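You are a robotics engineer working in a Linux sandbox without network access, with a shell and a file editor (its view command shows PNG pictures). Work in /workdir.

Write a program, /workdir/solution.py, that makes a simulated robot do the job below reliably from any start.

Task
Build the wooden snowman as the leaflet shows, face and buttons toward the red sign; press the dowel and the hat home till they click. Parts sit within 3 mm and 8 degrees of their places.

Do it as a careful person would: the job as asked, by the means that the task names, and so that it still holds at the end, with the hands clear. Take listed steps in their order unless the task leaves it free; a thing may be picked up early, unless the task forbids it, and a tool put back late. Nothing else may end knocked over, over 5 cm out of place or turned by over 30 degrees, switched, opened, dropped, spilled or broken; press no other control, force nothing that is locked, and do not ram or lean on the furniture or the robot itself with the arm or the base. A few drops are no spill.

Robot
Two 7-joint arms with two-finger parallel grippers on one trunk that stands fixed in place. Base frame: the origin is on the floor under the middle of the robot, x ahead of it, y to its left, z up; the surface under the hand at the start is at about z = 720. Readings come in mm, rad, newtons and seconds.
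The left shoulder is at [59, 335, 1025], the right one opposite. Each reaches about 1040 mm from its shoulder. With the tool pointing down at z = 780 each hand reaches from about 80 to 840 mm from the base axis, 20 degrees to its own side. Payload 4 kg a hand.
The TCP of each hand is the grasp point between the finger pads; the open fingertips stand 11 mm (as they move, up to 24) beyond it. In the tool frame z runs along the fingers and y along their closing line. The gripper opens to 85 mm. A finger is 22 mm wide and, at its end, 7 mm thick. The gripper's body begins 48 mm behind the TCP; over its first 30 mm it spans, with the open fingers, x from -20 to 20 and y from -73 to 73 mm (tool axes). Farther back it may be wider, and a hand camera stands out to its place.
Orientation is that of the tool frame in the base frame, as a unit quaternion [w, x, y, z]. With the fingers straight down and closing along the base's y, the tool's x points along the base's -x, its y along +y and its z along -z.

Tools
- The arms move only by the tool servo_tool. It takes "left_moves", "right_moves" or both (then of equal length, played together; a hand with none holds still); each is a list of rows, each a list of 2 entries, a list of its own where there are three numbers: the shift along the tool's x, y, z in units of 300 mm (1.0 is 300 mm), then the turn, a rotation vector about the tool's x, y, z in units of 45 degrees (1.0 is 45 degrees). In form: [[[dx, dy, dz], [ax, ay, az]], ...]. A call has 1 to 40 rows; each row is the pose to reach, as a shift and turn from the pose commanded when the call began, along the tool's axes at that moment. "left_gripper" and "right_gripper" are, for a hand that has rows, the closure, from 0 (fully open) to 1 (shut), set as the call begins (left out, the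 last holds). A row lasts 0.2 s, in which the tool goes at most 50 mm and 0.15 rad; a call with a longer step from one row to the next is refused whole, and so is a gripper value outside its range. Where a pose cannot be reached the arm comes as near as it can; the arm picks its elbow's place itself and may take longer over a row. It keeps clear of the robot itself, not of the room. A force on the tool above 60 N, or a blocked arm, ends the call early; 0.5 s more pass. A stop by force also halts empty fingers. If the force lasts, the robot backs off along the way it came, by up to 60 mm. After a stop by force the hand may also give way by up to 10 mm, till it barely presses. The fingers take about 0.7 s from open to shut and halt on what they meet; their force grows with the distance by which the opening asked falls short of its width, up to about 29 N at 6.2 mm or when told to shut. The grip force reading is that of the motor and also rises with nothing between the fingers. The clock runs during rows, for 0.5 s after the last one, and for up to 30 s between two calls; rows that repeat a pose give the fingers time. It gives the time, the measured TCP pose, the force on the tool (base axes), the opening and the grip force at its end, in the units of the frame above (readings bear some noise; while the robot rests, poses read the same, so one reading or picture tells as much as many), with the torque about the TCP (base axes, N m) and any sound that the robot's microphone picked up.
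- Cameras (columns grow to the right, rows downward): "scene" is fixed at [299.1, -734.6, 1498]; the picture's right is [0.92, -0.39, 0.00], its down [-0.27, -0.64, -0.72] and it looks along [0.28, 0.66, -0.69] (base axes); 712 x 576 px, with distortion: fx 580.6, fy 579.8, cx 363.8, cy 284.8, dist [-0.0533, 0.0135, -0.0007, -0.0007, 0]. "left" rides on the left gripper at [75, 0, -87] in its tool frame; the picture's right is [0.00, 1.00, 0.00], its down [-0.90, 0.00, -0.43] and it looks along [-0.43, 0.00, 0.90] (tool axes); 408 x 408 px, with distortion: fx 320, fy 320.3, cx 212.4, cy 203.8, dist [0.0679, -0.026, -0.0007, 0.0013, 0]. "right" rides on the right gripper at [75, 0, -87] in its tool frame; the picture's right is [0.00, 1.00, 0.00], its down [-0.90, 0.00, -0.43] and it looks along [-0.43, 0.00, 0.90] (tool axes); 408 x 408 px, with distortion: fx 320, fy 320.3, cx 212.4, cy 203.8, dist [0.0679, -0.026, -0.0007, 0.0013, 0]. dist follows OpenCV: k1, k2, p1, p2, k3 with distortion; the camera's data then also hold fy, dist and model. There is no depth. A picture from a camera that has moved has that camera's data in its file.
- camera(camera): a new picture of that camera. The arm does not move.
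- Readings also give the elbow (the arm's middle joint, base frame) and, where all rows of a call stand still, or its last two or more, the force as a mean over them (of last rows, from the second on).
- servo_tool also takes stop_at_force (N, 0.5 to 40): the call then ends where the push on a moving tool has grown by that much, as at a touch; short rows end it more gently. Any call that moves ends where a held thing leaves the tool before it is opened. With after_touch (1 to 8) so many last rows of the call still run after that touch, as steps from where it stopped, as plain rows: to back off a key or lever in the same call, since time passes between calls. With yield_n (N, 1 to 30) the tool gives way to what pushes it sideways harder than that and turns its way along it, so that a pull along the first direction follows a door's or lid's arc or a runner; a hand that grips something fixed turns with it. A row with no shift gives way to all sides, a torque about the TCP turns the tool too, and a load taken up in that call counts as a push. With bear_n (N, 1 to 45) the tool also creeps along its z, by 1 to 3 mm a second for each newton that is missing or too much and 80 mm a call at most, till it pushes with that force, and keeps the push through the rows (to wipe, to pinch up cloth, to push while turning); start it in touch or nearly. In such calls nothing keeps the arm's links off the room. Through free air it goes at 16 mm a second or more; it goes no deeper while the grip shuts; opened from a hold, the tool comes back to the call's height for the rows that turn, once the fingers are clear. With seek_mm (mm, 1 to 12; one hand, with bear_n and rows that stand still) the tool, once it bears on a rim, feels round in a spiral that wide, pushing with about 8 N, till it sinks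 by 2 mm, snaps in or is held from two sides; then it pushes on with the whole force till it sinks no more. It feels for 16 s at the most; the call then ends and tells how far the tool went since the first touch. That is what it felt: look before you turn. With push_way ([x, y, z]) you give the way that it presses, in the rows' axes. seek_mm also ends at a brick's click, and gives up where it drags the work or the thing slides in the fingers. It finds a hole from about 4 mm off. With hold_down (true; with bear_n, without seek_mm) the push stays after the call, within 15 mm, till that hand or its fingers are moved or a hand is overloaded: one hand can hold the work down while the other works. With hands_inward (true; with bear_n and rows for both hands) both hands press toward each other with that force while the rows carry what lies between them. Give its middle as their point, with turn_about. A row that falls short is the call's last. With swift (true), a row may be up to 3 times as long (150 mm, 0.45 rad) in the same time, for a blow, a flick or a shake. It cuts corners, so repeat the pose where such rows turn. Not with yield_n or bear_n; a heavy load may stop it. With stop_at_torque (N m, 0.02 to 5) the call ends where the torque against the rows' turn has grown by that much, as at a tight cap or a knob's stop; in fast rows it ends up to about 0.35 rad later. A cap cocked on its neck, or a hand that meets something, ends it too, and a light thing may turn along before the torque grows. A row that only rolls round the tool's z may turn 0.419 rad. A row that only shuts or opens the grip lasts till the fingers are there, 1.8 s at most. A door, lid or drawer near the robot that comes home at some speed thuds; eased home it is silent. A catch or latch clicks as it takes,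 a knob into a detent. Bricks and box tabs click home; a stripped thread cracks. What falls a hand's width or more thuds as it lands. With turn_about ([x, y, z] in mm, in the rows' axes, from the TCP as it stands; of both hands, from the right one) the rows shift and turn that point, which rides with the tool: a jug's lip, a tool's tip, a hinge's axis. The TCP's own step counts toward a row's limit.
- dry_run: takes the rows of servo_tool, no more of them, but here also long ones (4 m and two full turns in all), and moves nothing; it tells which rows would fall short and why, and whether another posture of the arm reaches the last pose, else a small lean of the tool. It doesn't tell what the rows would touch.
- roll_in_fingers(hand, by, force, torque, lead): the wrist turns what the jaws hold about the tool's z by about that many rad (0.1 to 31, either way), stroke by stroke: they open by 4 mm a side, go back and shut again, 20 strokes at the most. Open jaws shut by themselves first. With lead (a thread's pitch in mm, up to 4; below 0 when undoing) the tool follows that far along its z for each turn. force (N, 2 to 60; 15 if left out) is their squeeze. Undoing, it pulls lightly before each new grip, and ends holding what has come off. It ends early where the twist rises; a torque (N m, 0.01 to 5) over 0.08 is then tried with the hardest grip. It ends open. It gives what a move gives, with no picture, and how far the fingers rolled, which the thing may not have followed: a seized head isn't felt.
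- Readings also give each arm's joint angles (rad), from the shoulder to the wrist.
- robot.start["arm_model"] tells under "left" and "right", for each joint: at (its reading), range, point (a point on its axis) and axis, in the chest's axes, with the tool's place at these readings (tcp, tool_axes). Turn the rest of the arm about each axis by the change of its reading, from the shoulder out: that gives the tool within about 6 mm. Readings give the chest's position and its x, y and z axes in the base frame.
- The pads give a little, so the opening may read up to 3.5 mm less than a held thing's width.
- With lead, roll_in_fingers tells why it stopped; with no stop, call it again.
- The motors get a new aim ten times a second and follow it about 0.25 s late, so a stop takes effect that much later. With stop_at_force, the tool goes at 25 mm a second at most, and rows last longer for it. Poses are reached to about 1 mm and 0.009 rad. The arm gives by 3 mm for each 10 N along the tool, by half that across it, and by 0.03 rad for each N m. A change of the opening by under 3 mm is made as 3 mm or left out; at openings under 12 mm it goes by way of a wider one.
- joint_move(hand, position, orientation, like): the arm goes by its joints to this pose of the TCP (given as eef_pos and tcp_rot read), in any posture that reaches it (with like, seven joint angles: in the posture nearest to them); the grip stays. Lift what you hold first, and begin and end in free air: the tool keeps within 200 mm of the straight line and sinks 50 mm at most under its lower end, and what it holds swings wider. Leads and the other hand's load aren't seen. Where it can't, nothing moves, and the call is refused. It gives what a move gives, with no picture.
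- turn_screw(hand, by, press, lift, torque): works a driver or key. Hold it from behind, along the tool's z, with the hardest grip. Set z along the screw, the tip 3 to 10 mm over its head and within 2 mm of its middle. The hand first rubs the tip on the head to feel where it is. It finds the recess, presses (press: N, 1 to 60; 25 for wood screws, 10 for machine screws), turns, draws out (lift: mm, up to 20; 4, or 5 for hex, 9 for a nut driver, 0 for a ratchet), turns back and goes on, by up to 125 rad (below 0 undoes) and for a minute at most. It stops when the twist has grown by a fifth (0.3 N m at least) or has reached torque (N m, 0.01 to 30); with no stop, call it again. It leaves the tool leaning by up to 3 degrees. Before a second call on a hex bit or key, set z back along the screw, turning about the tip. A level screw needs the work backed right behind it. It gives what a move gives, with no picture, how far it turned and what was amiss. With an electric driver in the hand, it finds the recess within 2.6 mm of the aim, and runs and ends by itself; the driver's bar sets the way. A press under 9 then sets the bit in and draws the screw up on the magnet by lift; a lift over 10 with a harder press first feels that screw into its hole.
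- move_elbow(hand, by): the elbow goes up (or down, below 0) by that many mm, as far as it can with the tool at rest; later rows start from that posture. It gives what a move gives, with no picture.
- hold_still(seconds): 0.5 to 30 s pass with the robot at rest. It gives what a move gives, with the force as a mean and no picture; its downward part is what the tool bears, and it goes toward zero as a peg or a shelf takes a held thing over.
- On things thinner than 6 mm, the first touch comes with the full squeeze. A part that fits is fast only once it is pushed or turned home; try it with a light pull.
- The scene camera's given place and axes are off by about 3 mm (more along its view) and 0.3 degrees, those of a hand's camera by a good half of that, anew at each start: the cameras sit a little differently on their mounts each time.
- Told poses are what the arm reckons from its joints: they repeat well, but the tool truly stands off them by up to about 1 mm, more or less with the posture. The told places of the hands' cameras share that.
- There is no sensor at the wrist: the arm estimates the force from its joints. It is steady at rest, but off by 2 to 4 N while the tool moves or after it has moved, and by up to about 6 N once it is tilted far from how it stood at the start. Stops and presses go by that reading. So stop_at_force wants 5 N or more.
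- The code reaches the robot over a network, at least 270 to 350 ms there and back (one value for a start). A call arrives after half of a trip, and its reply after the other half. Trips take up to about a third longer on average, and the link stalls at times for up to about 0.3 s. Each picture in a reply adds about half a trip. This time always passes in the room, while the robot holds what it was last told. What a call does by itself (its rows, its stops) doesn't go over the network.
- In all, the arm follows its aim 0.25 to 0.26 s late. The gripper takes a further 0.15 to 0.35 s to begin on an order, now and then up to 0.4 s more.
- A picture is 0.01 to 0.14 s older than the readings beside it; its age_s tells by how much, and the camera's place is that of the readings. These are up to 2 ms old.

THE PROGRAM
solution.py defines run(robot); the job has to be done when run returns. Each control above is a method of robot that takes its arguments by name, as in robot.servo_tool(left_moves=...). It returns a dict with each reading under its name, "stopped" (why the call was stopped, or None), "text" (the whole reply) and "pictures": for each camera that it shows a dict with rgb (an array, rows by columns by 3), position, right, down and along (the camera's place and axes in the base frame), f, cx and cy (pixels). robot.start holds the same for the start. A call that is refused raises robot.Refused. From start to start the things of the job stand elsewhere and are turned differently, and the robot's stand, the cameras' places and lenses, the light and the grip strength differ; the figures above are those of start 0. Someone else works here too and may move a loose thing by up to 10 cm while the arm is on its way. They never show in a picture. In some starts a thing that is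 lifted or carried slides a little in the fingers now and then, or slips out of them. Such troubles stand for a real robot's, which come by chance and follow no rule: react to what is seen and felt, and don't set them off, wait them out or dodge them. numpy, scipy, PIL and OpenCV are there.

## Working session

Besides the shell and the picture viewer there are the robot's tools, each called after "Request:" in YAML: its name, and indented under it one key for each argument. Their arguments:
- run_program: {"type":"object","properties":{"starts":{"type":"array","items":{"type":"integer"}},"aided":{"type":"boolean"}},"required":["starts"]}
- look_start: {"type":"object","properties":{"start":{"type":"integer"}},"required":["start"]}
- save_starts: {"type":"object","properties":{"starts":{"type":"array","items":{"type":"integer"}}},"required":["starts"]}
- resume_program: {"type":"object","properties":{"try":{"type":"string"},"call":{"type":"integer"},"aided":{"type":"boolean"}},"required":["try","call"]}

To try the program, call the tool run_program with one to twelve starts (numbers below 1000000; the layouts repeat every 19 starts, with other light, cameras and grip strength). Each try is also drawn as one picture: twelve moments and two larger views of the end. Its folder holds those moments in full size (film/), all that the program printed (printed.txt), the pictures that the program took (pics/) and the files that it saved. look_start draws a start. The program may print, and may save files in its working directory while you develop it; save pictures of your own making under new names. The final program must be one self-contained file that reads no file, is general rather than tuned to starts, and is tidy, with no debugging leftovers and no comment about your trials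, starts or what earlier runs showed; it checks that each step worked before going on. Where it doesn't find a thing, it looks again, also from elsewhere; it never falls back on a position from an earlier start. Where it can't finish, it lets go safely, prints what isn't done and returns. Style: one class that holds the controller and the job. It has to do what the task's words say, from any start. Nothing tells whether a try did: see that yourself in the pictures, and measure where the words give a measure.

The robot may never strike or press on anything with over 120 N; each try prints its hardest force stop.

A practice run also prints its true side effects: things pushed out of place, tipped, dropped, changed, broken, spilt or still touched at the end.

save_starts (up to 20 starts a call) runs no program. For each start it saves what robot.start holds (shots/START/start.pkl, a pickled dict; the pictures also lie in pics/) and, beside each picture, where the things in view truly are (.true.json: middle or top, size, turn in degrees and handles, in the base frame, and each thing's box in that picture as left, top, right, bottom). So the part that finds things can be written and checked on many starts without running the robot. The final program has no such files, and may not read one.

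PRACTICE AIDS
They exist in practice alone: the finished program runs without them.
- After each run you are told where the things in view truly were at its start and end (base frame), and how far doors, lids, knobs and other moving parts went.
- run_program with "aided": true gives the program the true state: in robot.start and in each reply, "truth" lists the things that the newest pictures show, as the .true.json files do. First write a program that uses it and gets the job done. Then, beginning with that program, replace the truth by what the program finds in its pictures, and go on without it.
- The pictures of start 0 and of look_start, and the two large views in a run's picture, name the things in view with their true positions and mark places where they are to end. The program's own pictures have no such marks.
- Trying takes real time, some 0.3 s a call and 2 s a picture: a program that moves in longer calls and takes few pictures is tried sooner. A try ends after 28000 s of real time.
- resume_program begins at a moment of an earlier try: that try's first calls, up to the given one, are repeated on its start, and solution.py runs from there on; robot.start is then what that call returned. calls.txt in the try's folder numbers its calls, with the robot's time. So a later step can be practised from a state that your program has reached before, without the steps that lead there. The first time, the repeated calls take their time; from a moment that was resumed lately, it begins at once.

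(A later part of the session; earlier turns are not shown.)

```bash
cd /workdir && cat src/a_geometry.py src/b_parts.py
```

```text
"""Builds the wooden snowman of the leaflet with two arms and their hand cameras.

Lengths are in mm and angles in degrees, joint angles apart. A pose is a 4 x 4 matrix in the base frame.
Every part has its z along its bore or peg and goes home along its -z; its x is the snowman's front.
"""
import itertools
import math
from types import SimpleNamespace as Record

import cv2
import numpy as np
from scipy.spatial.transform import Rotation

HANDS = ('left', 'right')
OTHER = {'left': 'right', 'right': 'left'}
SIDE = {'left': 1, 'right': -1}
X, Y, Z = np.eye(3)


# ---------------------------------------------------------------- poses

def pose(at=(0, 0, 0), axes=np.eye(3)):
    result = np.eye(4)
    result[:3, :3], result[:3, 3] = axes, at
    return result


def turn(vector):
    """The pose of a turn by a rotation vector."""
    return pose(axes=Rotation.from_rotvec(vector, degrees=True).as_matrix())


def turn_of(frame):
    return Rotation.from_matrix(frame[..., :3, :3]).as_rotvec(degrees=True)


def place(frame):
    return frame[..., :3, 3]


def inverse(frame):
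    return pose(-frame[:3, :3].T @ place(frame), frame[:3, :3].T)


def carried(frame, points):
    """Points given in a frame, or in each of several, as seen from outside it."""
    return points @ np.swapaxes(frame[..., :3, :3], -1, -2) + place(frame)[..., None, :]


def moved(frame, by):
    return pose(by) @ frame


def turned(frame, vector, about=None):
    about = place(frame) if about is None else about
    return pose(about) @ turn(vector) @ pose(-about) @ frame


def norm(vector):
    return np.linalg.norm(vector, axis=-1)


def unit(vector):
    return vector / (norm(vector)[..., None] + 1e-12)


def wrapped(angle):
    return (angle + 180) % 360 - 180


def bearing(vector):
    return math.degrees(math.atan2(vector[1], vector[0]))


def heading(azimuth, elevation=0):
    a, e = math.radians(azimuth), math.radians(elevation)
    return np.array([math.cos(a) * math.cos(e), math.sin(a) * math.cos(e), math.sin(e)])


def swing(start, end):
    """The rotation vector of the shortest turn from one direction to another."""
    axis = np.cross(start, end)
    return unit(axis) * math.degrees(math.atan2(norm(axis), start @ end))


def along(at, z_axis, x_near=X):
    """The pose at a point with this z axis and its x axis as near as can be to x_near."""
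    z_axis = unit(np.asarray(z_axis, float))
    y_axis = np.cross(z_axis, x_near)
    y_axis = unit(y_axis if norm(y_axis) > 1e-6 else np.cross(z_axis, Y))
    return pose(at, np.column_stack([np.cross(y_axis, z_axis), y_axis, z_axis]))


def line(start, end, step, laps=0):
    """Tool poses on a straight way, in steps that one row can make, with so many added rolls about the fingers."""
    lean = swing(start[:3, 2], end[:3, 2])
    roll = turn_of(inverse(turned(start, lean)) @ end)[2] + 360 * laps
    shift = place(end) - place(start)
    count = max(1, math.ceil(norm(shift) / step), math.ceil(math.hypot(norm(lean), roll) / min(8, 1 + step / 3)))
    return [moved(turned(start, lean * k), shift * k) @ turn(Z * roll * k) for k in np.arange(1, count + 1) / count]


def viewpoint(target, distance, axes, rise=8):
    """The tool pose with these axes whose camera has a point so far off, so many degrees over the picture's middle."""
    ray = turn(Y * rise)[:3, :3] @ CAMERA_WAY
    return pose(target - axes @ (CAMERA_AT + ray * distance), axes)


DOWN = turn(Y * 180)


def tool(at, azimuth=0, tilt=0, roll=0):
    """A tool pose whose fingers lean toward an azimuth; its camera is below at roll 0 and on top at 180."""
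    return pose(at) @ turn(Z * azimuth) @ turn(Y * -tilt) @ DOWN @ turn(Z * roll)


# ---------------------------------------------------------------- arm and gripper

FULL_OPENING = 85.0
CAMERA_AT = np.array([75.0, 0, -87])
CAMERA_WAY = unit(np.array([-0.43, 0, 0.903]))
EASY_JOINTS = np.array([-0.3, 0.55, -0.65, 1.45, 0.35, 1.33, 0])


def arm_of(model, chest):
    axes = unit(np.array(model['axis']) @ chest[:3, :3].T)
    cross = np.array([np.cross(np.eye(3), axis) for axis in axes])
    at_tool = chest @ pose(model['tcp'], Rotation.from_matrix(np.array(model['tool_axes']).T).as_matrix())
    return Record(zero=np.array(model['at']), limits=np.array(model['range']), axes=axes, cross=cross,
                  points=carried(chest, np.array(model['point'])), tool=at_tool)


def forward(arm, joints):
    """The tool's pose, and a point on each joint's axis with its direction, for one posture or many."""
    batch = joints.shape[:-1]
    rotation, offset = np.broadcast_to(np.eye(3), batch + (3, 3)), np.zeros(batch + (3,))
    points, axes = np.empty(batch + (7, 3)), np.empty(batch + (7, 3))
    for i in range(7):
        points[..., i, :] = rotation @ arm.points[i] + offset
        axes[..., i, :] = rotation @ arm.axes[i]
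        angle = (joints[..., i] - arm.zero[i])[..., None, None]
        cross = arm.cross[i]
        rotation = rotation @ (np.eye(3) + np.sin(angle) * cross + (1 - np.cos(angle)) * (cross @ cross))
        offset = points[..., i, :] - rotation @ arm.points[i]
    frame = np.zeros(batch + (4, 4))
    frame[..., :3, :3], frame[..., :3, 3], frame[..., 3, 3] = rotation, offset, 1
    return frame @ arm.tool, points, axes


def jacobian(frame, points, axes, length):
    levers = np.cross(axes, place(frame)[..., None, :] - points) / length
    return np.swapaxes(np.concatenate([levers, axes], -1), -1, -2)


def joint_step(arm, joints, goal, pull=0.0):
    """The least change of the joints toward a pose, drawn toward an easy posture by pull; and the miss."""
    frame, points, axes = forward(arm, joints)
    rotation = goal[..., :3, :3] @ np.swapaxes(frame[..., :3, :3], -1, -2)
    miss = np.concatenate([(place(goal) - place(frame)) / 300, np.radians(turn_of(rotation))], -1)
    jac = jacobian(frame, points, axes, 300)
    flipped = np.swapaxes(jac, -1, -2)
    solver = flipped @ np.linalg.inv(jac @ flipped + 1e-4 * np.eye(6))
    drift = (pull * (EASY_JOINTS - joints) * [1, 1, 1, 1, 0.2, 1, 0])[..., None]
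    change = (solver @ (miss[..., None] - jac @ drift) + drift)[..., 0]
    return change * np.minimum(1, 0.3 / (abs(change).max(-1, keepdims=True) + 1e-9)), norm(miss)


def joint_room(arm, joints):
    """How far the nearest joint is from its limit, the straight elbow counting as one."""
    room = np.minimum(joints - arm.limits[:, 0], arm.limits[:, 1] - joints).min(-1)
    return np.minimum(room, joints[..., 3] - 0.3)


def cramp(room):
    """The cost of working with so little room for the joints."""
    return 200 * np.maximum(0.4 - room, 0)


def postures(arm, goals):
    """An easy posture for each of the tool poses, and the room that its joints have (below 0: out of reach)."""
    goals = np.array(goals)
    joints = np.tile(EASY_JOINTS, (len(goals), 1))
    for _ in range(12):
        frame = forward(arm, joints)[0]
        roll = turn_of(np.swapaxes(frame[:, :3, :3], 1, 2) @ goals[:, :3, :3])[:, 2]
        joints[:, 6] += np.radians(roll) * np.sign(arm.axes[6] @ arm.tool[:3, 2])
        joints += joint_step(arm, joints, goals)[0]
    for pull in [0.25] * 25 + [0] * 5:
        change, miss = joint_step(arm, joints, goals, pull)
        joints += change
    joints = np.radians(wrapped(np.degrees(joints)))
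    return joints, np.where(miss < 2e-3, joint_room(arm, joints), -1)


def followed(arm, joints, path):
    """The postures by which the servo follows a path, or None where it cannot."""
    result = []
    for goal in path:
        for _ in range(3):
            change, miss = joint_step(arm, joints, goal)
            joints = joints + change
        if miss > 5e-3 or joint_room(arm, joints) < 0.03:
            return None
        result.append(joints)
    return np.array(result)


def fingertip(opening):
    """How far the fingertips stand beyond the TCP."""
    return math.sqrt(57.5 ** 2 - (opening / 2 - 5.7) ** 2) - 32.8


def gripper_balls(opening):
    """Balls (x, y, z, radius) in the tool frame that cover the fingers, the gripper, its camera and the wrist."""
    tip, half = fingertip(opening), opening / 2
    balls = [(0, 0, -69, 20), (0, 0, -110, 42), (0, 0, -150, 46), (-45, 0, -115, 16), (75, 0, -87, 22),
             (55, 0, -108, 16), (0, 0, -200, 46), (0, 0, -250, 46), (0, 0, -305, 52)]
    for side in (1, -1):
        balls += [(x, side * (half + 3.5), tip - back, 3.5) for x in (-7.5, 0, 7.5) for back in (3.5, 14, 25)]
        balls += [(0, side * (half + 13), tip - 44, 14), (0, side * (half / 2 + 26), -42, 18),
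                  (0, side * (50 + half / 10), -62, 20), (0, side * 25, -69, 20), (45, side * 22, -162, 27)]
    return np.array(balls)


def arm_balls(arm, joints, in_tool):
    """The balls that cover the hand, with what it holds, and the forearm in each posture."""
    frame, points, _ = forward(arm, joints)
    share = np.linspace(0.15, 1, 6)[:, None]
    forearm = points[..., 5:6, :] * (1 - share) + points[..., 3:4, :] * share
    return np.concatenate([carried(frame, in_tool[:, :3]), forearm], -2), np.r_[in_tool[:, 3], [52] * len(share)]


# ---------------------------------------------------------------- the kit's parts

RING = np.array([heading(a) for a in np.arange(0, 360, 7.5)])
TABLE, BOARD, LEAFLET_SLANT = 720.0, 726.0, 26.0
ARM_ELEVATION, TAILS = 25.0, -145.0
SIGN_AT = pose((44, 0, 17))


def lathe(*profile):
    """Points of a convex body of revolution with these (z, radius) rings."""
    return np.concatenate([RING * radius + Z * z for z, radius in profile])


def rod(radius, start, end, chamfer):
    return lathe((start, radius - chamfer), (start + chamfer, radius), (end - chamfer, radius),
                 (end, radius - chamfer))


def box(frame, *half):
    return carried(frame, np.array(list(itertools.product((-1, 1), repeat=3))) * half)


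def mark(at, normal, radius):
    """A round dark place on a surface: a hole or a dot of paint."""
    return Record(frame=along(at, normal), radius=radius)


def dot(ball_radius, azimuth, elevation, radius):
    way = heading(azimuth, elevation)
    return mark(way * math.sqrt(ball_radius ** 2 - radius ** 2), way, radius)


def bore(half, radius):
    return [mark(Z * half, Z, radius), mark(-Z * half, -Z, radius)]


def shape(colour, radius, half, solids, marks=(), **traits):
    """A part's model. girth bounds it about its axis; raised is its middle's height on its rest; a soft part is
    held at a width, a round one may sit at any turn about its axis, and a reversible one either way up."""
    usual = dict(girth=radius, width=2 * radius, raised=None, soft=False, round=False, reversible=False,
                 shown=(-math.inf, math.inf))
    return Record(colour=colour, radius=radius, half=half, solids=solids, marks=marks, **{**usual, **traits})


def ball(radius, half, dots):
    rings = [(z, math.sqrt(radius ** 2 - z ** 2)) for z in half * np.sin(np.linspace(-1, 1, 17)) / math.sin(1)]
    return shape('white', radius, half, [lathe(*rings)], bore(half, 5.65) + [dot(radius, *spot) for spot in dots],
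                 round=not dots, reversible=not dots)


def twig():
    branches = [carried(along(Z * 19, (0, side * 10.5, 8)), rod(1.9, 0, 13.2, 0.4)) for side in (1, -1)]
    return shape('brown', 3.25, 32, [rod(3.25, -32.3, 31.3, 0.8)] + branches, girth=11, raised=16)


def scarf():
    ring = lathe(*[(4 * math.sin(a), 20 * math.cos(a)) for a in np.linspace(-1.3, 1.3, 11)])
    tails = [box(turn(Z * (TAILS + a)) @ pose(X * 22), 8, 3.5, 2) for a in (13, -13)]
    return shape('red', 20, 4, [ring] + tails, bore(4, 5.5), soft=True, width=36.5)


def cut(part, low, high):
    """The stretch of a part that shows between two places on its axis."""
    solids = [np.clip(solid, (-math.inf, -math.inf, low), (math.inf, math.inf, high)) for solid in part.solids]
    return Record(**{**vars(part), 'solids': solids, 'shown': (low + 0.1, high - 0.1)})


def squashed(part, way, width):
    """A soft part as it looks when it is squeezed to a width along a direction of its own."""
    squeeze = pose(axes=np.eye(3) + (width / (2 * part.radius) - 1) * np.outer(way, way))
    return Record(**{**vars(part), 'solids': [carried(squeeze, solid) for solid in part.solids],
                     'marks': [Record(frame=squeeze @ spot.frame, radius=spot.radius) for spot in part.marks]})


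PARTS = {
    'stand': shape('wood', 52, 10, [lathe((10, 50.5))], [mark(Z * 10, Z, 5.2)]),
    'sign': shape('red', 7, 7, [box(pose(), 1.5, 24, 7)], girth=24),
    'dowel': shape('wood', 4.85, 78, [rod(4.85, -78, 78, 1)], round=True, reversible=True),
    'large ball': ball(28, 23, []),
    'buttoned ball': ball(23, 19, [(90, ARM_ELEVATION, 3.7), (-90, ARM_ELEVATION, 3.7),
                                   (0, 24, 2.5), (0, 0, 2.5), (0, -24, 2.5)]),
    'scarf': scarf(),
    'head': ball(19, 16, [(0, 0, 3.5), (24, 25, 2.0), (-24, 25, 2.0), (37, -20, 1.3), (-37, -20, 1.3),
                          (19, -32, 1.3), (-19, -32, 1.3), (0, -35, 1.3)]),
    'brim': shape('dark', 23, 2.5, [rod(23, -2.5, 2.5, 0.5)], bore(2.5, 6), raised=11.5, round=True, reversible=True),
    'crown': shape('dark', 14.8, 13, [rod(14.5, -13, 13, 1), rod(14.8, -13, -6, 0.2)], round=True),
    'nose': shape('orange', 5.5, 20, [lathe((-8.3, 5.5), (4.5, 5.5), (20.5, 1.5)), rod(3.2, -19.4, -7, 0.8)], raised=16),
    'left twig': twig(),
    'right twig': twig(),
}
STANDING_DOWEL, DOWEL_TOP = cut(PARTS['dowel'], -48, 80), cut(PARTS['dowel'], 58, 80)

# The leaflet's steps: the height of each stacked part over the stand's middle, and for each plugged part its host,
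# the direction of its socket and how far its middle lies from the host's.
STACKED = {'dowel': 74, 'large ball': 33, 'buttoned ball': 75, 'scarf': 98, 'head': 118, 'brim': 136.5, 'crown': 152}
PLUGGED = {'nose': ('head', heading(0), 27), 'left twig': ('buttoned ball', heading(-90, ARM_ELEVATION), 43.3),
           'right twig': ('buttoned ball', heading(90, ARM_ELEVATION), 43.3)}
STEPS = [*STACKED, *PLUGGED]
HOSTS = {**dict.fromkeys(STACKED, 'dowel'), 'dowel': 'stand', **{name: entry[0] for name, entry in PLUGGED.items()}}
PRESSED, TWIGS = ('dowel', 'crown'), ('left twig', 'right twig')
SOCKET_DEPTH = 13.0

# What the kit's parts rest on at first, as upright cylinders on the board: radius and height.
RESTS = {'dowel': (12.5, 30), 'brim': (18, 9), 'nose': (19, 16), 'left twig': (27, 16), 'right twig': (27, 16)}


def distance_from(part, frame, points):
    """How far points lie outside the cylinder, or the ball, that holds a part."""
    local = (points - place(frame)) @ frame[:3, :3]
    gap = np.hypot(np.maximum(norm(local[..., :2]) - part.girth, 0), np.maximum(abs(local[..., 2]) - part.half, 0))
    return np.maximum(gap, norm(local) - part.radius) if part.colour == 'white' else gap


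def balls_of(part, frame):
    """Balls (x, y, z, radius) that cover a part."""
    size = min(part.girth, part.half)
    centres = RING[::6] * (part.girth - size) if part.girth > part.half else \
        np.outer(np.linspace(-1, 1, 9) * (part.half - size), Z)
    return np.column_stack([carried(frame, centres), np.full(len(centres), size)])


def solids_of(part, frame):
    return [carried(frame, solid) for solid in part.solids]


def underside(part, frame):
    """The height of a part's lowest point."""
    return min(solid[:, 2].min() for solid in solids_of(part, frame))


def restings(name):
    """The ways in which a part may rest over the origin, the usual one first: (model, poses)."""
    part = PARTS[name]
    standing = [pose(Z * (BOARD + part.half))]

    def lying(height, yaws):
        return [along(Z * (BOARD + height), heading(yaw), Z) for yaw in yaws]
    if name in PLUGGED:
        return [(part, lying(height, range(0, 360, 10))) for height in (part.raised, part.radius)]
    return {'dowel': [(STANDING_DOWEL, standing), (part, lying(part.radius, range(0, 180, 4)))],
            'scarf': [(part, [standing[0] @ turn(Z * yaw) for yaw in range(0, 360, 15)])],
            'brim': [(part, [pose(Z * (BOARD + PARTS['brim'].raised))]), (part, standing)],
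            'crown': [(part, standing), (part, lying(part.radius, range(0, 180, 15)))]}.get(name, [(part, standing)])


def righted(name, frame):
    """Of the poses in which a part looks the same, the one whose z, or for a plugged part whose x, is most up."""
    if name == 'nose' or name in ('dowel', 'crown') and abs(frame[2, 2]) < 0.5:
        return along(place(frame), frame[:3, 2], Z)
    if name in PLUGGED:
        return frame if frame[2, 0] > 0 else frame @ turn(Z * 180)
    if frame[2, 2] < 0 and (PARTS[name].reversible or name == 'scarf'):
        return frame @ turn(heading(TAILS) * 180)
    return frame


def holds(name):
    """The ways to take a part: (pose of the fingertips' middle in its frame, how far short of it they may stay, cost).

    A plugged part is taken from above with one corner of the fingertips, clear of the posts of its rest."""
    def by_corner(side, at, below, tilt, roll):
        corner = pose((-below, 0, at)) @ along((0, 0, 0), X, -Z) @ tool((0, 0, 0), 0, tilt, roll)
        return corner @ pose(X * 11 * (-side if roll else side))
    if name == 'nose':
        return [(by_corner(1, 6, 3, tilt, roll), 1, abs(tilt - 25) + roll / 3) for tilt in (0, 15, 25) for roll in (0, 180)]
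    if name in TWIGS:
        return [(by_corner(-1, 6.3 - 6 * math.tan(math.radians(tilt)), 6, tilt, roll), 3.6 / math.cos(math.radians(tilt)),
                 abs(tilt - 45) + roll / 3) for tilt in (30, 35, 45, 55) for roll in (0, 180)]
    azimuths, aside = range(0, 360, 15), 5 if name in ('scarf', 'brim') else 0
    ways = [(0, tilt, 10) for tilt in range(0, 181, 15)]
    if name == 'scarf':
        azimuths = [TAILS + a + b for a in (0, 180) for b in range(-30, 31, 10)]
        ways = [(0, tilt, 10) for tilt in (0, 5, 10, 15)]
    elif name == 'dowel':
        ways = [(66, tilt, 10) for tilt in (0, 15, 30)] + [(-20, 60, 16), (-20, 75, 13), (-20, 90, 10)]
    return [(tool(Z * at, azimuth, tilt, roll) @ pose((np.sign(tilt) * (aside if roll else -aside), 0, 12)), spare,
             0.3 * min(tilt, 180 - tilt) + 10 * (roll == 0))
            for azimuth in azimuths for at, tilt, spare in ways for roll in (180, 0)]
```

```bash
cd /workdir && cat src/c_vision.py
```

```text
# ---------------------------------------------------------------- seeing

MOUNT = pose(CAMERA_AT, np.column_stack([Y, np.cross(CAMERA_WAY, Y), CAMERA_WAY]))
BOARD_BLUE = np.array([71.0, 102.0, 141.5])
FLOOR_PLAN = np.stack(np.broadcast_arrays(np.arange(300, 1000, 3.0), np.arange(-700, 700, 3.0)[:, None], 0), -1)


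def project(view, points):
    local = (points - place(view.camera)) @ view.camera[:3, :3]
    x, y = np.moveaxis(local[..., :2] / np.maximum(local[..., 2:], 1), -1, 0)
    k1, k2, p1, p2, k3 = view.dist
    r = np.minimum(x * x + y * y, 2)
    radial = 1 + r * (k1 + r * (k2 + r * k3))
    bent = np.stack([x * radial + 2 * p1 * x * y + p2 * (r + 2 * x * x),
                     y * radial + p1 * (r + 2 * y * y) + 2 * p2 * x * y], -1)
    return bent * view.focal + view.centre


def rays(view, pixels):
    ideal = (np.asarray(pixels, float).reshape(-1, 1, 2) - view.centre) / view.focal
    flat = cv2.undistortPoints(ideal, np.eye(3), view.dist).reshape(-1, 2)
    return unit(np.column_stack([flat, np.ones(len(flat))]) @ view.camera[:3, :3].T)


def on_level(view, pixels, height):
    """Where the rays through some pixels meet a level plane."""
    ways, eye = rays(view, pixels), place(view.camera)
    return eye + ways * ((height - eye[2]) / np.minimum(ways[:, 2:], -1e-3))


def sample(image, pixels):
    grid = pixels.astype(np.float32).reshape(len(pixels), -1, 2)
    return cv2.remap(image, grid, None, cv2.INTER_LINEAR).reshape(pixels.shape[:-1] + image.shape[2:])


def covered(view, solids, grow):
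    """A view in which what these solids hide is marked as unseen."""
    free = view.free.copy()
    for solid in solids:
        if ((solid - place(view.camera)) @ view.camera[:3, 2]).min() > 5:
            hull = cv2.convexHull(project(view, solid).round().astype(np.int32))
            cv2.fillConvexPoly(free, hull, 0)
            cv2.polylines(free, [hull], True, 0, 2 * grow)
    return Record(**{**vars(view), 'free': free})


def finger_solids(opening):
    tip, half = fingertip(opening), opening / 2
    return [solid for side in (1, -1) for solid in (
        box(pose((0, side * (half + 3.7), tip - 19)), 11.2, 3.9, 19.2),
        box(pose((0, side * (half + 14), tip - 48)), 14, 14, 16))]


def balance(rgb, gains):
    """Gains that give the project board its own blue; the ones so far where too little of it shows.

    Without any so far, the board is taken to be what is bluest."""
    colours = cv2.resize(rgb, (102, 102), interpolation=cv2.INTER_AREA).reshape(-1, 3).astype(float)
    so_far = colours * (1 if gains is None else gains)
    blueness = so_far[:, 2] / (so_far[:, 0] + 8)
    blue = colours[blueness > (0.85 * np.percentile(blueness, 92) if gains is None else 1.45)]
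    if len(blue) < 0.08 * len(colours):
        return gains
    return BOARD_BLUE / np.median(blue[blue.sum(1) >= np.median(blue.sum(1))], axis=0)


def make_view(picture, hand, at_tool, mount, opening, gains):
    view = Record(hand=hand, tool=at_tool, camera=at_tool @ mount, dist=np.array(picture['dist'], float),
                  focal=np.array([picture['f'], picture['fy']]), centre=np.array([picture['cx'], picture['cy']]),
                  image=(picture['rgb'] * gains).astype(np.float32), maps={})
    view.free = np.pad(np.ones(np.array(view.image.shape[:2]) - 6, np.float32), 3)
    return covered(view, [carried(at_tool, solid) for solid in finger_solids(opening)], 4)


def ramp(values, none, full):
    return np.clip((values - none) / (full - none), 0, 1)


def likeness(view, colour):
    """How much each pixel has a colour, from 0 to 1."""
    if not view.maps:
        r, g, b = np.moveaxis(cv2.GaussianBlur(view.image, (0, 0), 0.7), -1, 0)
        light = (r + g + b) / 3
        warm, rosy, sallow = np.array([r - b, r - g, g - b]) / (3 * light + 30)
        plain = ramp(abs(warm + 0.015), 0.09, 0.06)
        view.maps.update({
            'light': light,
            'white': plain * ramp(light, 85, 125),
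            'paper': plain * ramp(light, 60, 80),
            'dark': ramp(light, 90, 72) * ramp(abs(warm + 0.02), 0.13, 0.09),
            'red': ramp(rosy, 0.08, 0.16) * ramp(sallow, 0.085, 0.055),
            'orange': ramp(warm, 0.1, 0.2) * ramp(rosy, 0.08, 0.13) * ramp(sallow, 0.03, 0.07),
            'brown': ramp(rosy, -0.01, 0.04) * ramp(rosy, 0.22, 0.17) * ramp(light, 130, 105),
            'wood': ramp(warm, -0.02, 0.07) * ramp(light, 60, 90) * ramp(rosy, 0.14, 0.1),
            'green': ramp(-rosy, 0.04, 0.1) * ramp(sallow, 0.0, 0.05),
            'blue': ramp(-warm, 0.1, 0.16)})
    return view.maps[colour]


def outline(part, frame, view):
    """Points of a part that lie on its outline or on a mark's rim in a view, with their normals there."""
    points, normals, kinds = [], [], []
    hulls = []
    for solid in part.solids:
        pixels = project(view, carried(frame, solid)).astype(np.float32)
        order = cv2.convexHull(pixels, returnPoints=False)[:, 0]
        hulls.append((solid[np.r_[order, order[0]]], pixels[np.r_[order, order[0]]]))
    for corners, pixels in hulls:
        run = np.r_[0, np.cumsum(norm(np.diff(pixels, axis=0)) + 1e-6)]
        stops = np.arange(0, run[-1], max(2.0, run[-1] / 240))
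        edge = np.searchsorted(run, stops, 'right') - 1
        share = ((stops - run[edge]) / np.diff(run)[edge])[:, None]
        way = pixels[edge + 1] - pixels[edge]
        there = pixels[edge] + way * share
        on_part = corners[edge] * (1 - share) + corners[edge + 1] * share
        keep = (on_part[:, 2] > part.shown[0]) & (on_part[:, 2] < part.shown[1])
        for _, other in hulls:
            if other is not pixels:
                keep &= [cv2.pointPolygonTest(other, (float(u), float(v)), True) < -1.5 for u, v in there]
        points.append(on_part[keep])
        normals.append(unit(way[:, ::-1] * [1, -1])[keep])
        kinds.append(np.zeros(keep.sum()))
    for spot in part.marks:
        where = frame @ spot.frame
        if where[:3, 2] @ unit(place(view.camera) - place(where)) > 0.3:
            rim = carried(spot.frame, RING[::max(1, round(5 / spot.radius))] * spot.radius)
            pixels = project(view, carried(frame, rim))
            way = np.roll(pixels, 1, 0) - np.roll(pixels, -1, 0)
            points.append(rim)
            normals.append(unit(way[:, ::-1] * [1, -1]))
            kinds.append(np.ones(len(rim)))
    return np.concatenate(points), np.concatenate(normals), np.concatenate(kinds) > 0


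def edges(part, frame, view, reach):
    """The picture's edges within some pixels of the part's outline."""
    points, normals, is_mark = outline(part, frame, view)
    pixels = project(view, carried(frame, points))
    seen = sample(view.free, pixels) > 0.99
    points, normals, is_mark, pixels = points[seen], normals[seen], is_mark[seen], pixels[seen]
    if not len(points):
        return Record(view=view, points=points, normals=normals, is_mark=is_mark, pixels=pixels, tried=0)
    steps = np.arange(-reach - 1.5, reach + 1.6, 0.5)
    lines = pixels[:, None] + normals[:, None] * steps[:, None]
    sideways = normals[:, None, ::-1] * [0.8, -0.8]
    colours = sum(sample(view.image, lines + sideways * k) for k in (-1, 0, 1)) / 3
    change = colours[:, 4:] - colours[:, :-4]
    strength = np.where(is_mark[:, None], np.maximum(change.sum(-1), 0) / math.sqrt(3), norm(change))
    offsets = steps[2:-2]
    peaks = (strength[:, 1:-1] >= strength[:, :-2]) & (strength[:, 1:-1] > strength[:, 2:])
    merit = peaks * np.sqrt(strength[:, 1:-1]) * np.exp(-0.5 * (offsets[1:-1] / reach) ** 2)
    own = sample(likeness(view, part.colour), lines)
    merit *= 0.25 + np.where(is_mark[:, None], 0, np.maximum(own[:, :-6] - own[:, 6:], 0))
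    best, rows = merit.argmax(1) + 1, np.arange(len(points))
    before, top, after = (strength[rows, best + k] for k in (-1, 0, 1))
    offset = offsets[best] + 0.25 * (after - before) / np.maximum(2 * top - before - after, 1e-3)
    good = (merit.max(1) > 0) & (top > 9)
    return Record(view=view, points=points[good], normals=normals[good], is_mark=is_mark[good],
                  pixels=(pixels + normals * offset[:, None])[good], tried=len(points))


def misses(found, frame):
    """By how many pixels the edges lie outside the outline of a part at this pose."""
    return ((found.pixels - project(found.view, carried(frame, found.points))) * found.normals).sum(-1)


def nudged(frame, change, axes):
    return moved(turned(frame, axes @ change[3:6]), axes @ change[:3])


def solve(residuals, spread, start, scale):
    """Robust least squares; each unknown is expected at zero within its spread."""
    values = np.array(start, float)
    free = np.flatnonzero(spread)
    for _ in range(3):
        now = residuals(values)
        slopes = np.column_stack([(residuals(values + 0.01 * np.eye(len(values))[i]) - now) / 0.01 for i in free])
        weighted = slopes.T / (1 + (now / scale) ** 2) ** 2
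        prior = 1 / spread[free] ** 2
        values[free] -= np.linalg.solve(weighted @ slopes + np.diag(prior), weighted @ now + prior * values[free])
    return values


def fit(part, frame, views, spread, axes=np.eye(3), reaches=(9, 6, 4, 2.5, 1.5)):
    """The pose near a guess at which a part's outline meets the edges, and the share of the outline that does.

    spread tells how far the guess may be off: three shifts and three turns, along the given axes."""
    spread, change = np.r_[spread, 0.5, 0.6], np.zeros(8)
    for reach in reaches:
        found = [edges(part, nudged(frame, change, axes), view, reach) for view in views]
        if sum(len(f.points) for f in found) < 12:
            return frame, 0.0

        def residuals(values):
            trial = nudged(frame, values, axes)
            return np.concatenate([misses(f, trial) - np.where(f.is_mark, values[7], values[6]) for f in found])
        weight = min(1, 40 * len(views) / sum(len(f.points) for f in found))
        change = solve(residuals, spread * math.sqrt(weight), change, reach * 0.7)
    return nudged(frame, change, axes), (abs(residuals(change)) < 1).sum() / sum(f.tried for f in found)


def window(image, corner, size):
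    """A cut of an image that is zero beyond its border."""
    return cv2.warpAffine(image, np.float32([[1, 0, -corner[0]], [0, 1, -corner[1]]]), tuple(int(n) for n in size))


def match(part, frame, view, reach, level=True):
    """Slides a part's silhouette by up to so many pixels to where its colour lies inside and not around it.

    Gives how well it fits there (None where too little of it shows) and the pose, shifted on its level or
    else across the line of sight."""
    eye = place(view.camera)
    solids = solids_of(part, frame)[:1 if part.colour == 'orange' else None]
    if min(((solid - eye) @ view.camera[:3, 2]).min() for solid in solids) < 30:
        return None, frame
    pixels = [project(view, solid) for solid in solids]
    band = max(3, round(4 * view.focal[0] / norm(place(frame) - eye)))
    corner = np.floor(np.concatenate(pixels).min(0)) - band - 2
    size = (np.concatenate(pixels).max(0) - corner + band + 3).astype(int)
    inside = np.zeros(size[::-1], np.float32)
    for hull in pixels:
        cv2.fillConvexPoly(inside, cv2.convexHull(((hull - corner) * 16).astype(np.int32)), 1, shift=4)
    around = cv2.dilate(inside, cv2.getStructuringElement(cv2.MORPH_ELLIPSE, (2 * band + 1,) * 2)) - inside
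    free = window(view.free, corner - reach, size + 2 * reach)
    colour = window(likeness(view, part.colour), corner - reach, size + 2 * reach) * free
    seen = [cv2.matchTemplate(free, kernel, cv2.TM_CCORR) for kernel in (inside, around)]
    within, without = (cv2.matchTemplate(colour, kernel, cv2.TM_CCORR) / (area + 1)
                       for kernel, area in zip((inside, around), seen))
    shown = np.minimum(seen[0] / inside.sum(), seen[1] / around.sum() * 1.3)
    scores = (within - without) * ramp(shown, 0.1, 0.5)
    row, column = np.unravel_index(scores.argmax(), scores.shape)
    if shown[row, column] < 0.3:
        return None, frame
    pixel = project(view, place(frame)) + [column - reach, row - reach]
    at = on_level(view, pixel, place(frame)[2]) if level else eye + rays(view, pixel) * norm(place(frame) - eye)
    return float(scores[row, column]), pose(at[0], frame[:3, :3])


def patches(part, view, height, count=6):
    """The places on a level where a view shows a patch of a part's colour and breadth."""
    depth = (place(view.camera)[2] - height) / max(0.5, -view.camera[2, 2])
    breadth = max(3.0, 2 * part.radius * view.focal[0] / depth)
    colour = likeness(view, part.colour) * view.free
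    stands_out = cv2.GaussianBlur(colour, (0, 0), breadth / 4) - 1.3 * cv2.GaussianBlur(colour, (0, 0), breadth * 0.8)
    spacing = int(min(max(breadth, part.half * view.focal[0] / depth), 40)) | 1
    rows, columns = np.nonzero((stands_out >= cv2.dilate(stands_out, np.ones((spacing, spacing)))) & (stands_out > 0.04))
    order = np.argsort(-stands_out[rows, columns])[:count]
    return on_level(view, np.column_stack([columns, rows])[order], height) if len(order) else []


def agreement(part, frame, views):
    """How well some views agree that a part lies at this pose."""
    scores = [score for score, _ in (match(part, frame, view, 2) for view in views) if score is not None]
    return (sum(scores) + max(scores)) / (len(scores) + 1) if scores else 0.0


def sightings(part, attitudes, views):
    """Where a part may lie in one of its attitudes: (score, pose), the likeliest first."""
    found = []
    for view in views:
        for at in patches(part, view, np.mean([place(frame)[2] for frame in attitudes])):
            reach = int(0.7 * max(part.half, part.radius) * view.focal[0] / norm(at - place(view.camera)))
            pixel = project(view, at)
            tries = [match(part, pose(on_level(view, pixel, place(frame)[2])[0], frame[:3, :3]), view, reach)
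                     for frame in attitudes]
            score, frame = max(tries, key=lambda entry: entry[0] or 0)
            if (score or 0) > 0.3:
                frame = match(part, frame, view, 6)[1]
                found.append((agreement(part, frame, views), frame))
    kept = []
    for score, frame in sorted(found, key=lambda entry: -entry[0]):
        if all(norm((place(frame) - place(other))[:2]) > 20 for _, other in kept):
            kept.append((score, frame))
    return kept


def mark_scores(part, frames, views):
    """For each pose of a ball, how much of its holes and dots falls on dark places of the pictures."""
    scores = np.zeros(len(frames))
    for view in views:
        eye, light = place(view.camera), likeness(view, 'light')
        scale = view.focal[0] / norm(place(frames[0]) - eye)
        kernel = cv2.getStructuringElement(cv2.MORPH_ELLIPSE, (int(14 * scale) | 1,) * 2)
        dark = cv2.GaussianBlur(1 - light / (cv2.morphologyEx(light, cv2.MORPH_CLOSE, kernel) + 1), (0, 0), 0.4 * scale)
        evidence = (np.minimum(dark, 0.6) - 0.15) * view.free
        for spot in part.marks:
            points = carried(frames @ spot.frame, np.vstack([np.zeros(3), RING[::12] * 0.55 * spot.radius]))
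            facing = ((frames[:, :3, :3] @ spot.frame[:3, 2]) * unit(eye - points[:, 0])).sum(-1)
            scores += sample(evidence, project(view, points)).mean(-1) * ramp(facing, 0.12, 0.45) * min(spot.radius, 3.5)
    return scores


def likeliest_turn(part, frame, views, upright):
    """The pose of a ball that its holes and dots tell, and by how much it beats all that differ from it."""
    steps = np.arange(0 if upright else 900) + 0.5
    ways = [heading(a, e) for a, e in zip(steps * 137.508, np.degrees(np.arcsin(steps / 450 - 1)))]
    axes = np.array([along(place(frame), way) for way in [Z, -Z] + ways])
    bored = Record(marks=part.marks[:2])
    axes = axes[np.union1d([0, 1], np.argsort(-mark_scores(bored, axes, views))[:24])]
    frames = (axes[:, None] @ np.array([turn(Z * yaw) for yaw in range(0, 360, 360 if part.round else 4)])).reshape(-1, 4, 4)
    scores = mark_scores(part, frames, views) + 0.4 * (abs(frames[:, 2, 2]) > 0.999)
    best = frames[scores.argmax()]
    alike = abs(frames[:, :3, 2] @ best[:3, 2]) > 0.9 if part.round else norm(turn_of(inverse(best) @ frames)) < 25
    return best, scores.max() - scores[~alike].max(initial=-9 if upright else 0)


def banded(frame, views):
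    """The crown's pose with the green band at its lower end."""
    def green(end):
        band = carried(frame, RING * PARTS['crown'].radius + Z * end * 10)
        outward = RING @ frame[:3, :3].T
        return sum((sample(likeness(view, 'green') * view.free, project(view, band))
                    * ((outward * unit(place(view.camera) - band)).sum(-1) > 0.2)).sum() for view in views)
    return frame if green(-1) >= green(1) else frame @ turn(X * 180)


def crossing(points, views):
    """The point nearest to the lines of sight through one point for each view."""
    across = [np.eye(3) - np.outer(way, way) for way in (unit(p - place(view.camera)) for p, view in zip(points, views))]
    weights = np.array(across) + 1e-3 * np.eye(3)
    return np.linalg.solve(weights.sum(0), sum(weight @ point for weight, point in zip(weights, points)))


def recognised(part, guesses, views, spread, reach=30):
    """The best fit of a part that sets out from some guesses at its pose: (pose, share of its outline seen)."""
    tries = []
    for guess in guesses:
        found = [(view, *match(part, guess, view, reach)) for view in views]
        found = [(view, score, place(frame)) for view, score, frame in found if score is not None]
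        if found:
            seen, scores, points = zip(*found)
            tries.append((np.mean(scores), pose(crossing(points, seen), guess[:3, :3])))
    starts = [frame for score, frame in sorted(tries, key=lambda entry: -entry[0])[:3] if score > 0.3]
    if len(guesses) == 1:
        starts += guesses
    return max([fit(part, frame, views, spread) for frame in starts], key=lambda entry: entry[1], default=(guesses[0], 0))


def fitted_mount(views, stands):
    """The camera's mount, and the stand's place, at which the stand lies alike in all views."""
    found = [edges(PARTS['stand'], stand, view, 1.5) for view, stand in zip(views, stands)]
    middle = pose((*place(np.mean(stands, 0))[:2], BOARD + PARTS['stand'].half))

    def residuals(values):
        result = []
        for f, stand in zip(found, stands):
            f.view.camera = f.view.tool @ MOUNT @ nudged(pose(), values, np.eye(3))
            gaps = misses(f, pose(place(middle) + values[6:9], stand[:3, :3])) - np.where(f.is_mark, values[10], values[9])
            result.append(gaps * np.where(f.is_mark, 0.25, 0.15))
        return np.concatenate(result)
    values = solve(residuals, np.array([1.6, 1.6, 2.5, 0.17, 0.17, 0.17, 9, 9, 0.2, 0.3, 0.6]), np.zeros(11), 10)
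    return MOUNT @ nudged(pose(), values, np.eye(3)), place(middle) + values[6:9]


def from_above(views, colour, height):
    """Where on the floor plan the views show a colour at this height."""
    pixels = [project(view, FLOOR_PLAN + Z * height) for view in views]
    shown = sum(sample(likeness(view, colour) * view.free, at) for view, at in zip(views, pixels))
    return (shown > 0.5 * sum(sample(view.free, at) for view, at in zip(views, pixels)) + 0.1).astype(np.uint8)


def board_in(views):
    """The corners of the project board, or None if it is unseen."""
    blue = cv2.morphologyEx(from_above(views, 'blue', BOARD), cv2.MORPH_OPEN, np.ones((9, 9)))
    points = FLOOR_PLAN[blue > 0][:, :2].astype(np.float32)
    return cv2.boxPoints(cv2.minAreaRect(points)) if len(points) > 1000 else None


def leaflet_in(views):
    """The pose of the leaflet's sheet: at the middle of its foot, x into it, z up along it. None if unseen."""
    xs, ys = FLOOR_PLAN[0, :, 0], FLOOR_PLAN[:, 0, 1]
    paper = cv2.morphologyEx(from_above(views, 'paper', TABLE) * (xs > 500), cv2.MORPH_OPEN, np.ones((4, 4)))
    count, labels, stats, _ = cv2.connectedComponentsWithStats(cv2.dilate(paper, np.ones((21, 1))))
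    if count < 2 or stats[1:, cv2.CC_STAT_HEIGHT].max() < 80:
        return None
    sheet = (labels == 1 + stats[1:, cv2.CC_STAT_HEIGHT].argmax()) & (paper > 0)
    y, x = ys[sheet.any(1)], xs[sheet.argmax(1)][sheet.any(1)]
    slants = np.radians(np.arange(-20, 20.1, 0.5))
    depths = x - np.tan(slants)[:, None] * y
    votes = (abs(depths[:, :, None] - depths[:, None]) < 4).sum(-1)
    best, anchor = np.unravel_index(votes.argmax(), votes.shape)
    middle = np.mean(np.percentile(y[abs(depths[best] - depths[best, anchor]) < 6], [1, 99]))
    foot = (depths[best, anchor] + math.tan(slants[best]) * middle - 4, middle, TABLE)
    return pose(foot) @ turn(Z * -math.degrees(slants[best])) @ turn(Y * LEAFLET_SLANT)
```

```bash
cd /workdir && cat src/e_motion.py
```

```text
# ---------------------------------------------------------------- the robot and its job

HIGH = 970.0
TRIES = 12
JOINT_STIFFNESS = 1.0e6


class SnowmanBuilder:
    """Controls both arms and builds the snowman step by step, checking each step by eye or by feel."""

    def __init__(self, robot):
        self.robot = robot
        self.readings = dict(robot.start)
        chest = pose(robot.start['chest position'], np.array(robot.start['chest axes']).T)
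        self.arms = {hand: arm_of(robot.start['arm_model'][hand], chest) for hand in HANDS}
        self.aim = {hand: self.tool(hand) for hand in HANDS}
        self.mount = {hand: MOUNT for hand in HANDS}
        self.gains = {hand: balance(robot.start['pictures'][hand]['rgb'], None) for hand in HANDS}
        self.held = {hand: None for hand in HANDS}
        self.where = {}
        self.rests = {}
        self.board = None
        self.leaflet = None
        self.calibrated = set()
        self.built = []
        self.clicks = 0
        self.snapped = set()

    # ------------------------------------------------------------ readings

    def tool(self, hand):
        rotation = Rotation.from_quat(np.roll(self.readings[hand + '_tcp_rot'], -1))
        return pose(self.readings[hand + '_eef_pos'], rotation.as_matrix())

    def joints(self, hand):
        return np.array(self.readings[hand + '_joint angles'])

    def opening(self, hand):
        return min(self.readings[hand + '_gripper_width'], FULL_OPENING)

    def force(self, hand):
        return np.array(self.readings[hand + '_ft_force'])

    def note(self, reply):
        """Takes in a reply, and raises if a hand has lost what it held."""
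        self.readings.update(reply)
        self.clicks += any(text.startswith('heard') and ('snap' in text or 'click' in text)
                           for text in reply['text'].splitlines())
        for hand, load in self.held.items():
            if load and self.opening(hand) < 0.5 * load.width:
                self.held[hand], self.aim[hand] = None, self.tool(hand)
                raise RuntimeError(f'the {load.name} slipped out of the fingers')

    def picture(self, hand):
        picture = self.robot.camera(camera=hand)['pictures'][hand]
        self.gains[hand] = balance(picture['rgb'], self.gains[hand])
        return make_view(picture, hand, self.tool(hand), self.mount[hand], self.opening(hand), self.gains[hand])

    # ------------------------------------------------------------ room to move

    def gaps(self, points, ignore=()):
        """How far each point is from the nearest known thing on the table."""
        gap = np.full(points.shape[:-1], 1e3)
        things = {**{name: (PARTS[name], frame) for name, frame in self.where.items()}, **self.rests}
        for name, (part, frame) in things.items():
            if name not in ignore:
                gap = np.minimum(gap, distance_from(part, frame, points))
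        if self.leaflet is not None:
            ahead, aside, up = np.moveaxis((points - place(self.leaflet)) @ self.leaflet[:3, :3], -1, 0)
            gap = np.minimum(gap, np.hypot(np.maximum(-ahead, 0), np.maximum(np.maximum(abs(aside) - 230, up - 330), 0)))
        return gap

    def hand_balls(self, hand, opening=None):
        balls = gripper_balls(self.opening(hand) if opening is None else opening)
        if self.held[hand] is None:
            return balls
        return np.vstack([balls, balls_of(PARTS[self.held[hand].name], self.held[hand].grip)])

    def clearance(self, hand, joints, opening=None, ignore=()):
        """The least gap in each posture between an arm and the things, the table or the other arm."""
        points, radii = arm_balls(self.arms[hand], joints, self.hand_balls(hand, opening))
        gap = self.gaps(points, ignore) - radii
        gap = np.minimum(gap, points[..., 2] - radii - np.where(radii < 4, TABLE - 3, BOARD))
        if 'other arm' not in ignore:
            other = OTHER[hand]
            others, sizes = arm_balls(self.arms[other], self.joints(other), self.hand_balls(other))
            gap = np.minimum(gap, (norm(points[..., None, :] - others) - sizes).min(-1) - radii - 15)
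        return gap.min(-1)

    # ------------------------------------------------------------ moving

    def servo(self, hand, path, opening=None, **options):
        """Sends the tool through these poses; tells whether it was let go all the way."""
        while path:
            base = inverse(self.aim[hand])
            steps = list(itertools.takewhile(lambda step: norm(turn_of(step)) < 165, (base @ p for p in path[:40])))
            options[hand + '_moves'] = [[(place(s) / 300).tolist(), (turn_of(s) / 45).tolist()] for s in steps]
            if opening is not None:
                options[hand + '_gripper'] = float(np.clip(1 - opening / FULL_OPENING, 0, 1))
            reply = self.robot.servo_tool(**options)
            self.note(reply)
            if reply['stopped'] or 'short' in reply['text']:
                self.aim[hand] = self.tool(hand)
                if not (self.held[hand] and 'left the tool' in str(reply['stopped'])):
                    return False
                offsets = inverse(self.aim[hand]) @ np.array(path[:len(steps)])
                path = path[(norm(place(offsets)) + 5 * norm(turn_of(offsets))).argmin():]
            else:
                self.aim[hand], path = path[len(steps) - 1], path[len(steps):]
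        return True

    def move(self, hand, goal, step=20, opening=None, rest=1, **options):
        return self.servo(hand, line(self.aim[hand], goal, step) + [goal] * rest, opening, **options)

    def set_opening(self, hand, opening):
        self.servo(hand, [self.aim[hand]] * 2, opening)

    def give(self, hand, way):
        """How the tool shifts and turns for each newton that pushes it along a direction."""
        jac = jacobian(*forward(self.arms[hand], self.joints(hand)), 1)
        change, fingers = jac @ jac[:3].T @ way / JOINT_STIFFNESS, self.tool(hand)[:3, 2]
        return np.r_[change[:3] + 0.15 * (way + fingers * (fingers @ way)), np.degrees(change[3:])]

    def push(self, hand, goal, way, limit, point=np.zeros(3), step=2.5):
        """Moves along a direction to a pose in short steps, till a click or a force limit in N; then eases off.

        A point of the tool is steered along its line against the arm's give. Tells how far short it ends."""
        def miss():
            return place(goal @ pose(point)) - place(self.tool(hand) @ pose(point))
        clicks, give, left = self.clicks, self.give(hand, way), miss() @ way
        soft = give[:3] @ way
        free_trim = place(self.aim[hand] @ pose(point)) - place(self.tool(hand) @ pose(point))
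        load_trim, lag, blocked, going = np.zeros(3), 0.0, 0.0, True

        def aim(short, lag):
            at = moved(goal, free_trim + load_trim * lag - way * short)
            return nudged(at, give * lag / soft, np.eye(3))
        for _ in range(60):
            if left < 0.4 or lag > limit * soft or self.clicks > clicks or not going:
                break
            stride = min(step, left + 0.3)
            depth, short = left - stride - lag, left - stride * (1 - blocked)
            going = self.move(hand, aim(short, short - depth), step=step + 2)
            before, left = left, miss() @ way
            lag, blocked = left - depth, np.clip(1.3 - 1.6 * (before - left) / stride, 0, 1)
            if lag < 3:
                free_trim = free_trim + 0.4 * (miss() - way * left)
            else:
                load_trim = load_trim + 0.4 * (miss() - way * left) / lag
        if lag > 1.5 and going:
            self.move(hand, aim(left, 0), step=8)
        return left

    def routes(self, hand, goal):
        """Ways to a pose, the lowest first; each is a list of legs (by joints or not, poses, postures)."""
        arm, start = self.arms[hand], self.aim[hand]
        step = 30 if self.held[hand] else 45
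        top = max(place(start)[2], place(goal)[2])
        for height, back in ((0, 0), (top + 40, 0), (HIGH, 0), (HIGH, 120), (HIGH + 90, 120)):
            first, last = (moved(p, Z * max(0, height - place(p)[2]) + unit(arm.points[1] - place(p)) * [back, back, 0])
                           for p in (start, goal))
            rise, sink = line(start, first, step), line(last, goal, step)
            risen = followed(arm, self.joints(hand), rise)
            if risen is None:
                continue
            for laps in (0, 1, -1):
                path = line(first, last, step, laps) + sink
                crossed = followed(arm, risen[-1], path) if len(path) < 70 else None
                if crossed is not None:
                    yield height, [(False, rise + path, np.vstack([risen, crossed]))]
            (posture,), (room,) = postures(arm, [last])
            sunk = followed(arm, posture, sink) if room > 0.03 and height >= HIGH else None
            if sunk is not None:
                yield height, [(False, rise, risen), (True, [last], np.linspace(risen[-1], posture, 30)),
                               (False, sink, sunk)]

    def go(self, hand, goal, opening=None, ignore=(), may_park=True):
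        """Brings the tool to a pose by a way that touches nothing; tells whether it got there."""
        arm = self.arms[hand]
        (easy,), (room,) = postures(arm, [goal])
        widest = max(self.opening(hand), opening or 0)
        ends = self.clearance(hand, np.array([self.joints(hand), easy]), widest, (*ignore, 'other arm'))
        needed = min(12, ends.min() - 1.5, self.clearance(hand, self.joints(hand), widest, ignore) - 1.5)
        best = None
        for height, legs in self.routes(hand, goal):
            joints = np.vstack([leg[2] for leg in legs])
            if self.clearance(hand, np.vstack([joints, (joints[1:] + joints[:-1]) / 2]), widest, ignore).min() < needed:
                continue
            strain = max(0, abs(joints[-1] - easy)[:4].max() - 0.3) + 3 * max(0, min(room, 0.3) - joint_room(arm, joints[-1]))
            cost = len(joints) + 100 * strain + 15 * len(legs)
            if best is None or cost < best[0]:
                best = cost, legs
            if strain == 0 and len(joints) < 45:
                break
        if best is None:
            return may_park and self.park(OTHER[hand]) and self.go(hand, goal, opening, ignore, False)
        for by_joints, path, joints in best[1]:
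            if by_joints:
                if not self.swing_over(hand, path[0], joints[-1]):
                    return False
            elif not self.servo(hand, path + [path[-1]], opening):
                return False
        return True

    def swing_over(self, hand, goal, posture):
        orientation = np.roll(Rotation.from_matrix(goal[:3, :3]).as_quat(), 1)
        try:
            reply = self.robot.joint_move(hand=hand, position=place(goal).tolist(), orientation=orientation.tolist(),
                                          like=posture.tolist())
        except self.robot.Refused:
            return False
        self.note(reply)
        self.aim[hand] = self.tool(hand) if reply['stopped'] else goal
        return not reply['stopped']

    def park(self, hand):
        """Takes an empty hand out of the other one's way; tells whether it moved."""
        spot = np.array([430, SIDE[hand] * 430, HIGH + 30])
        if self.held[hand] or norm(place(self.aim[hand]) - spot) < 60:
            return False
        return self.go_to_best(hand, [(tool(spot, azimuth), 0) for azimuth in range(0, 360, 30)], may_park=False)

    def go_to_best(self, hand, choices, opening=None, margin=12, ignore=(), may_park=True):
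        """Goes to the best of several (pose, cost) that is in reach and clear; tells whether there was one."""
        if not choices:
            return False
        joints, room = postures(self.arms[hand], [goal for goal, _ in choices])
        costs = [cost for _, cost in choices] + 8 * abs(joints - self.joints(hand)).sum(-1) + cramp(room)
        idle = ('other arm',) if may_park and not self.held[OTHER[hand]] else ()
        usable = (room > 0.12) & (self.clearance(hand, joints, opening, (*ignore, *idle)) > margin)
        order = [i for i in np.argsort(costs) if usable[i]]
        return any(self.go(hand, choices[i][0], opening, ignore, may_park) for i in order[:8])
```

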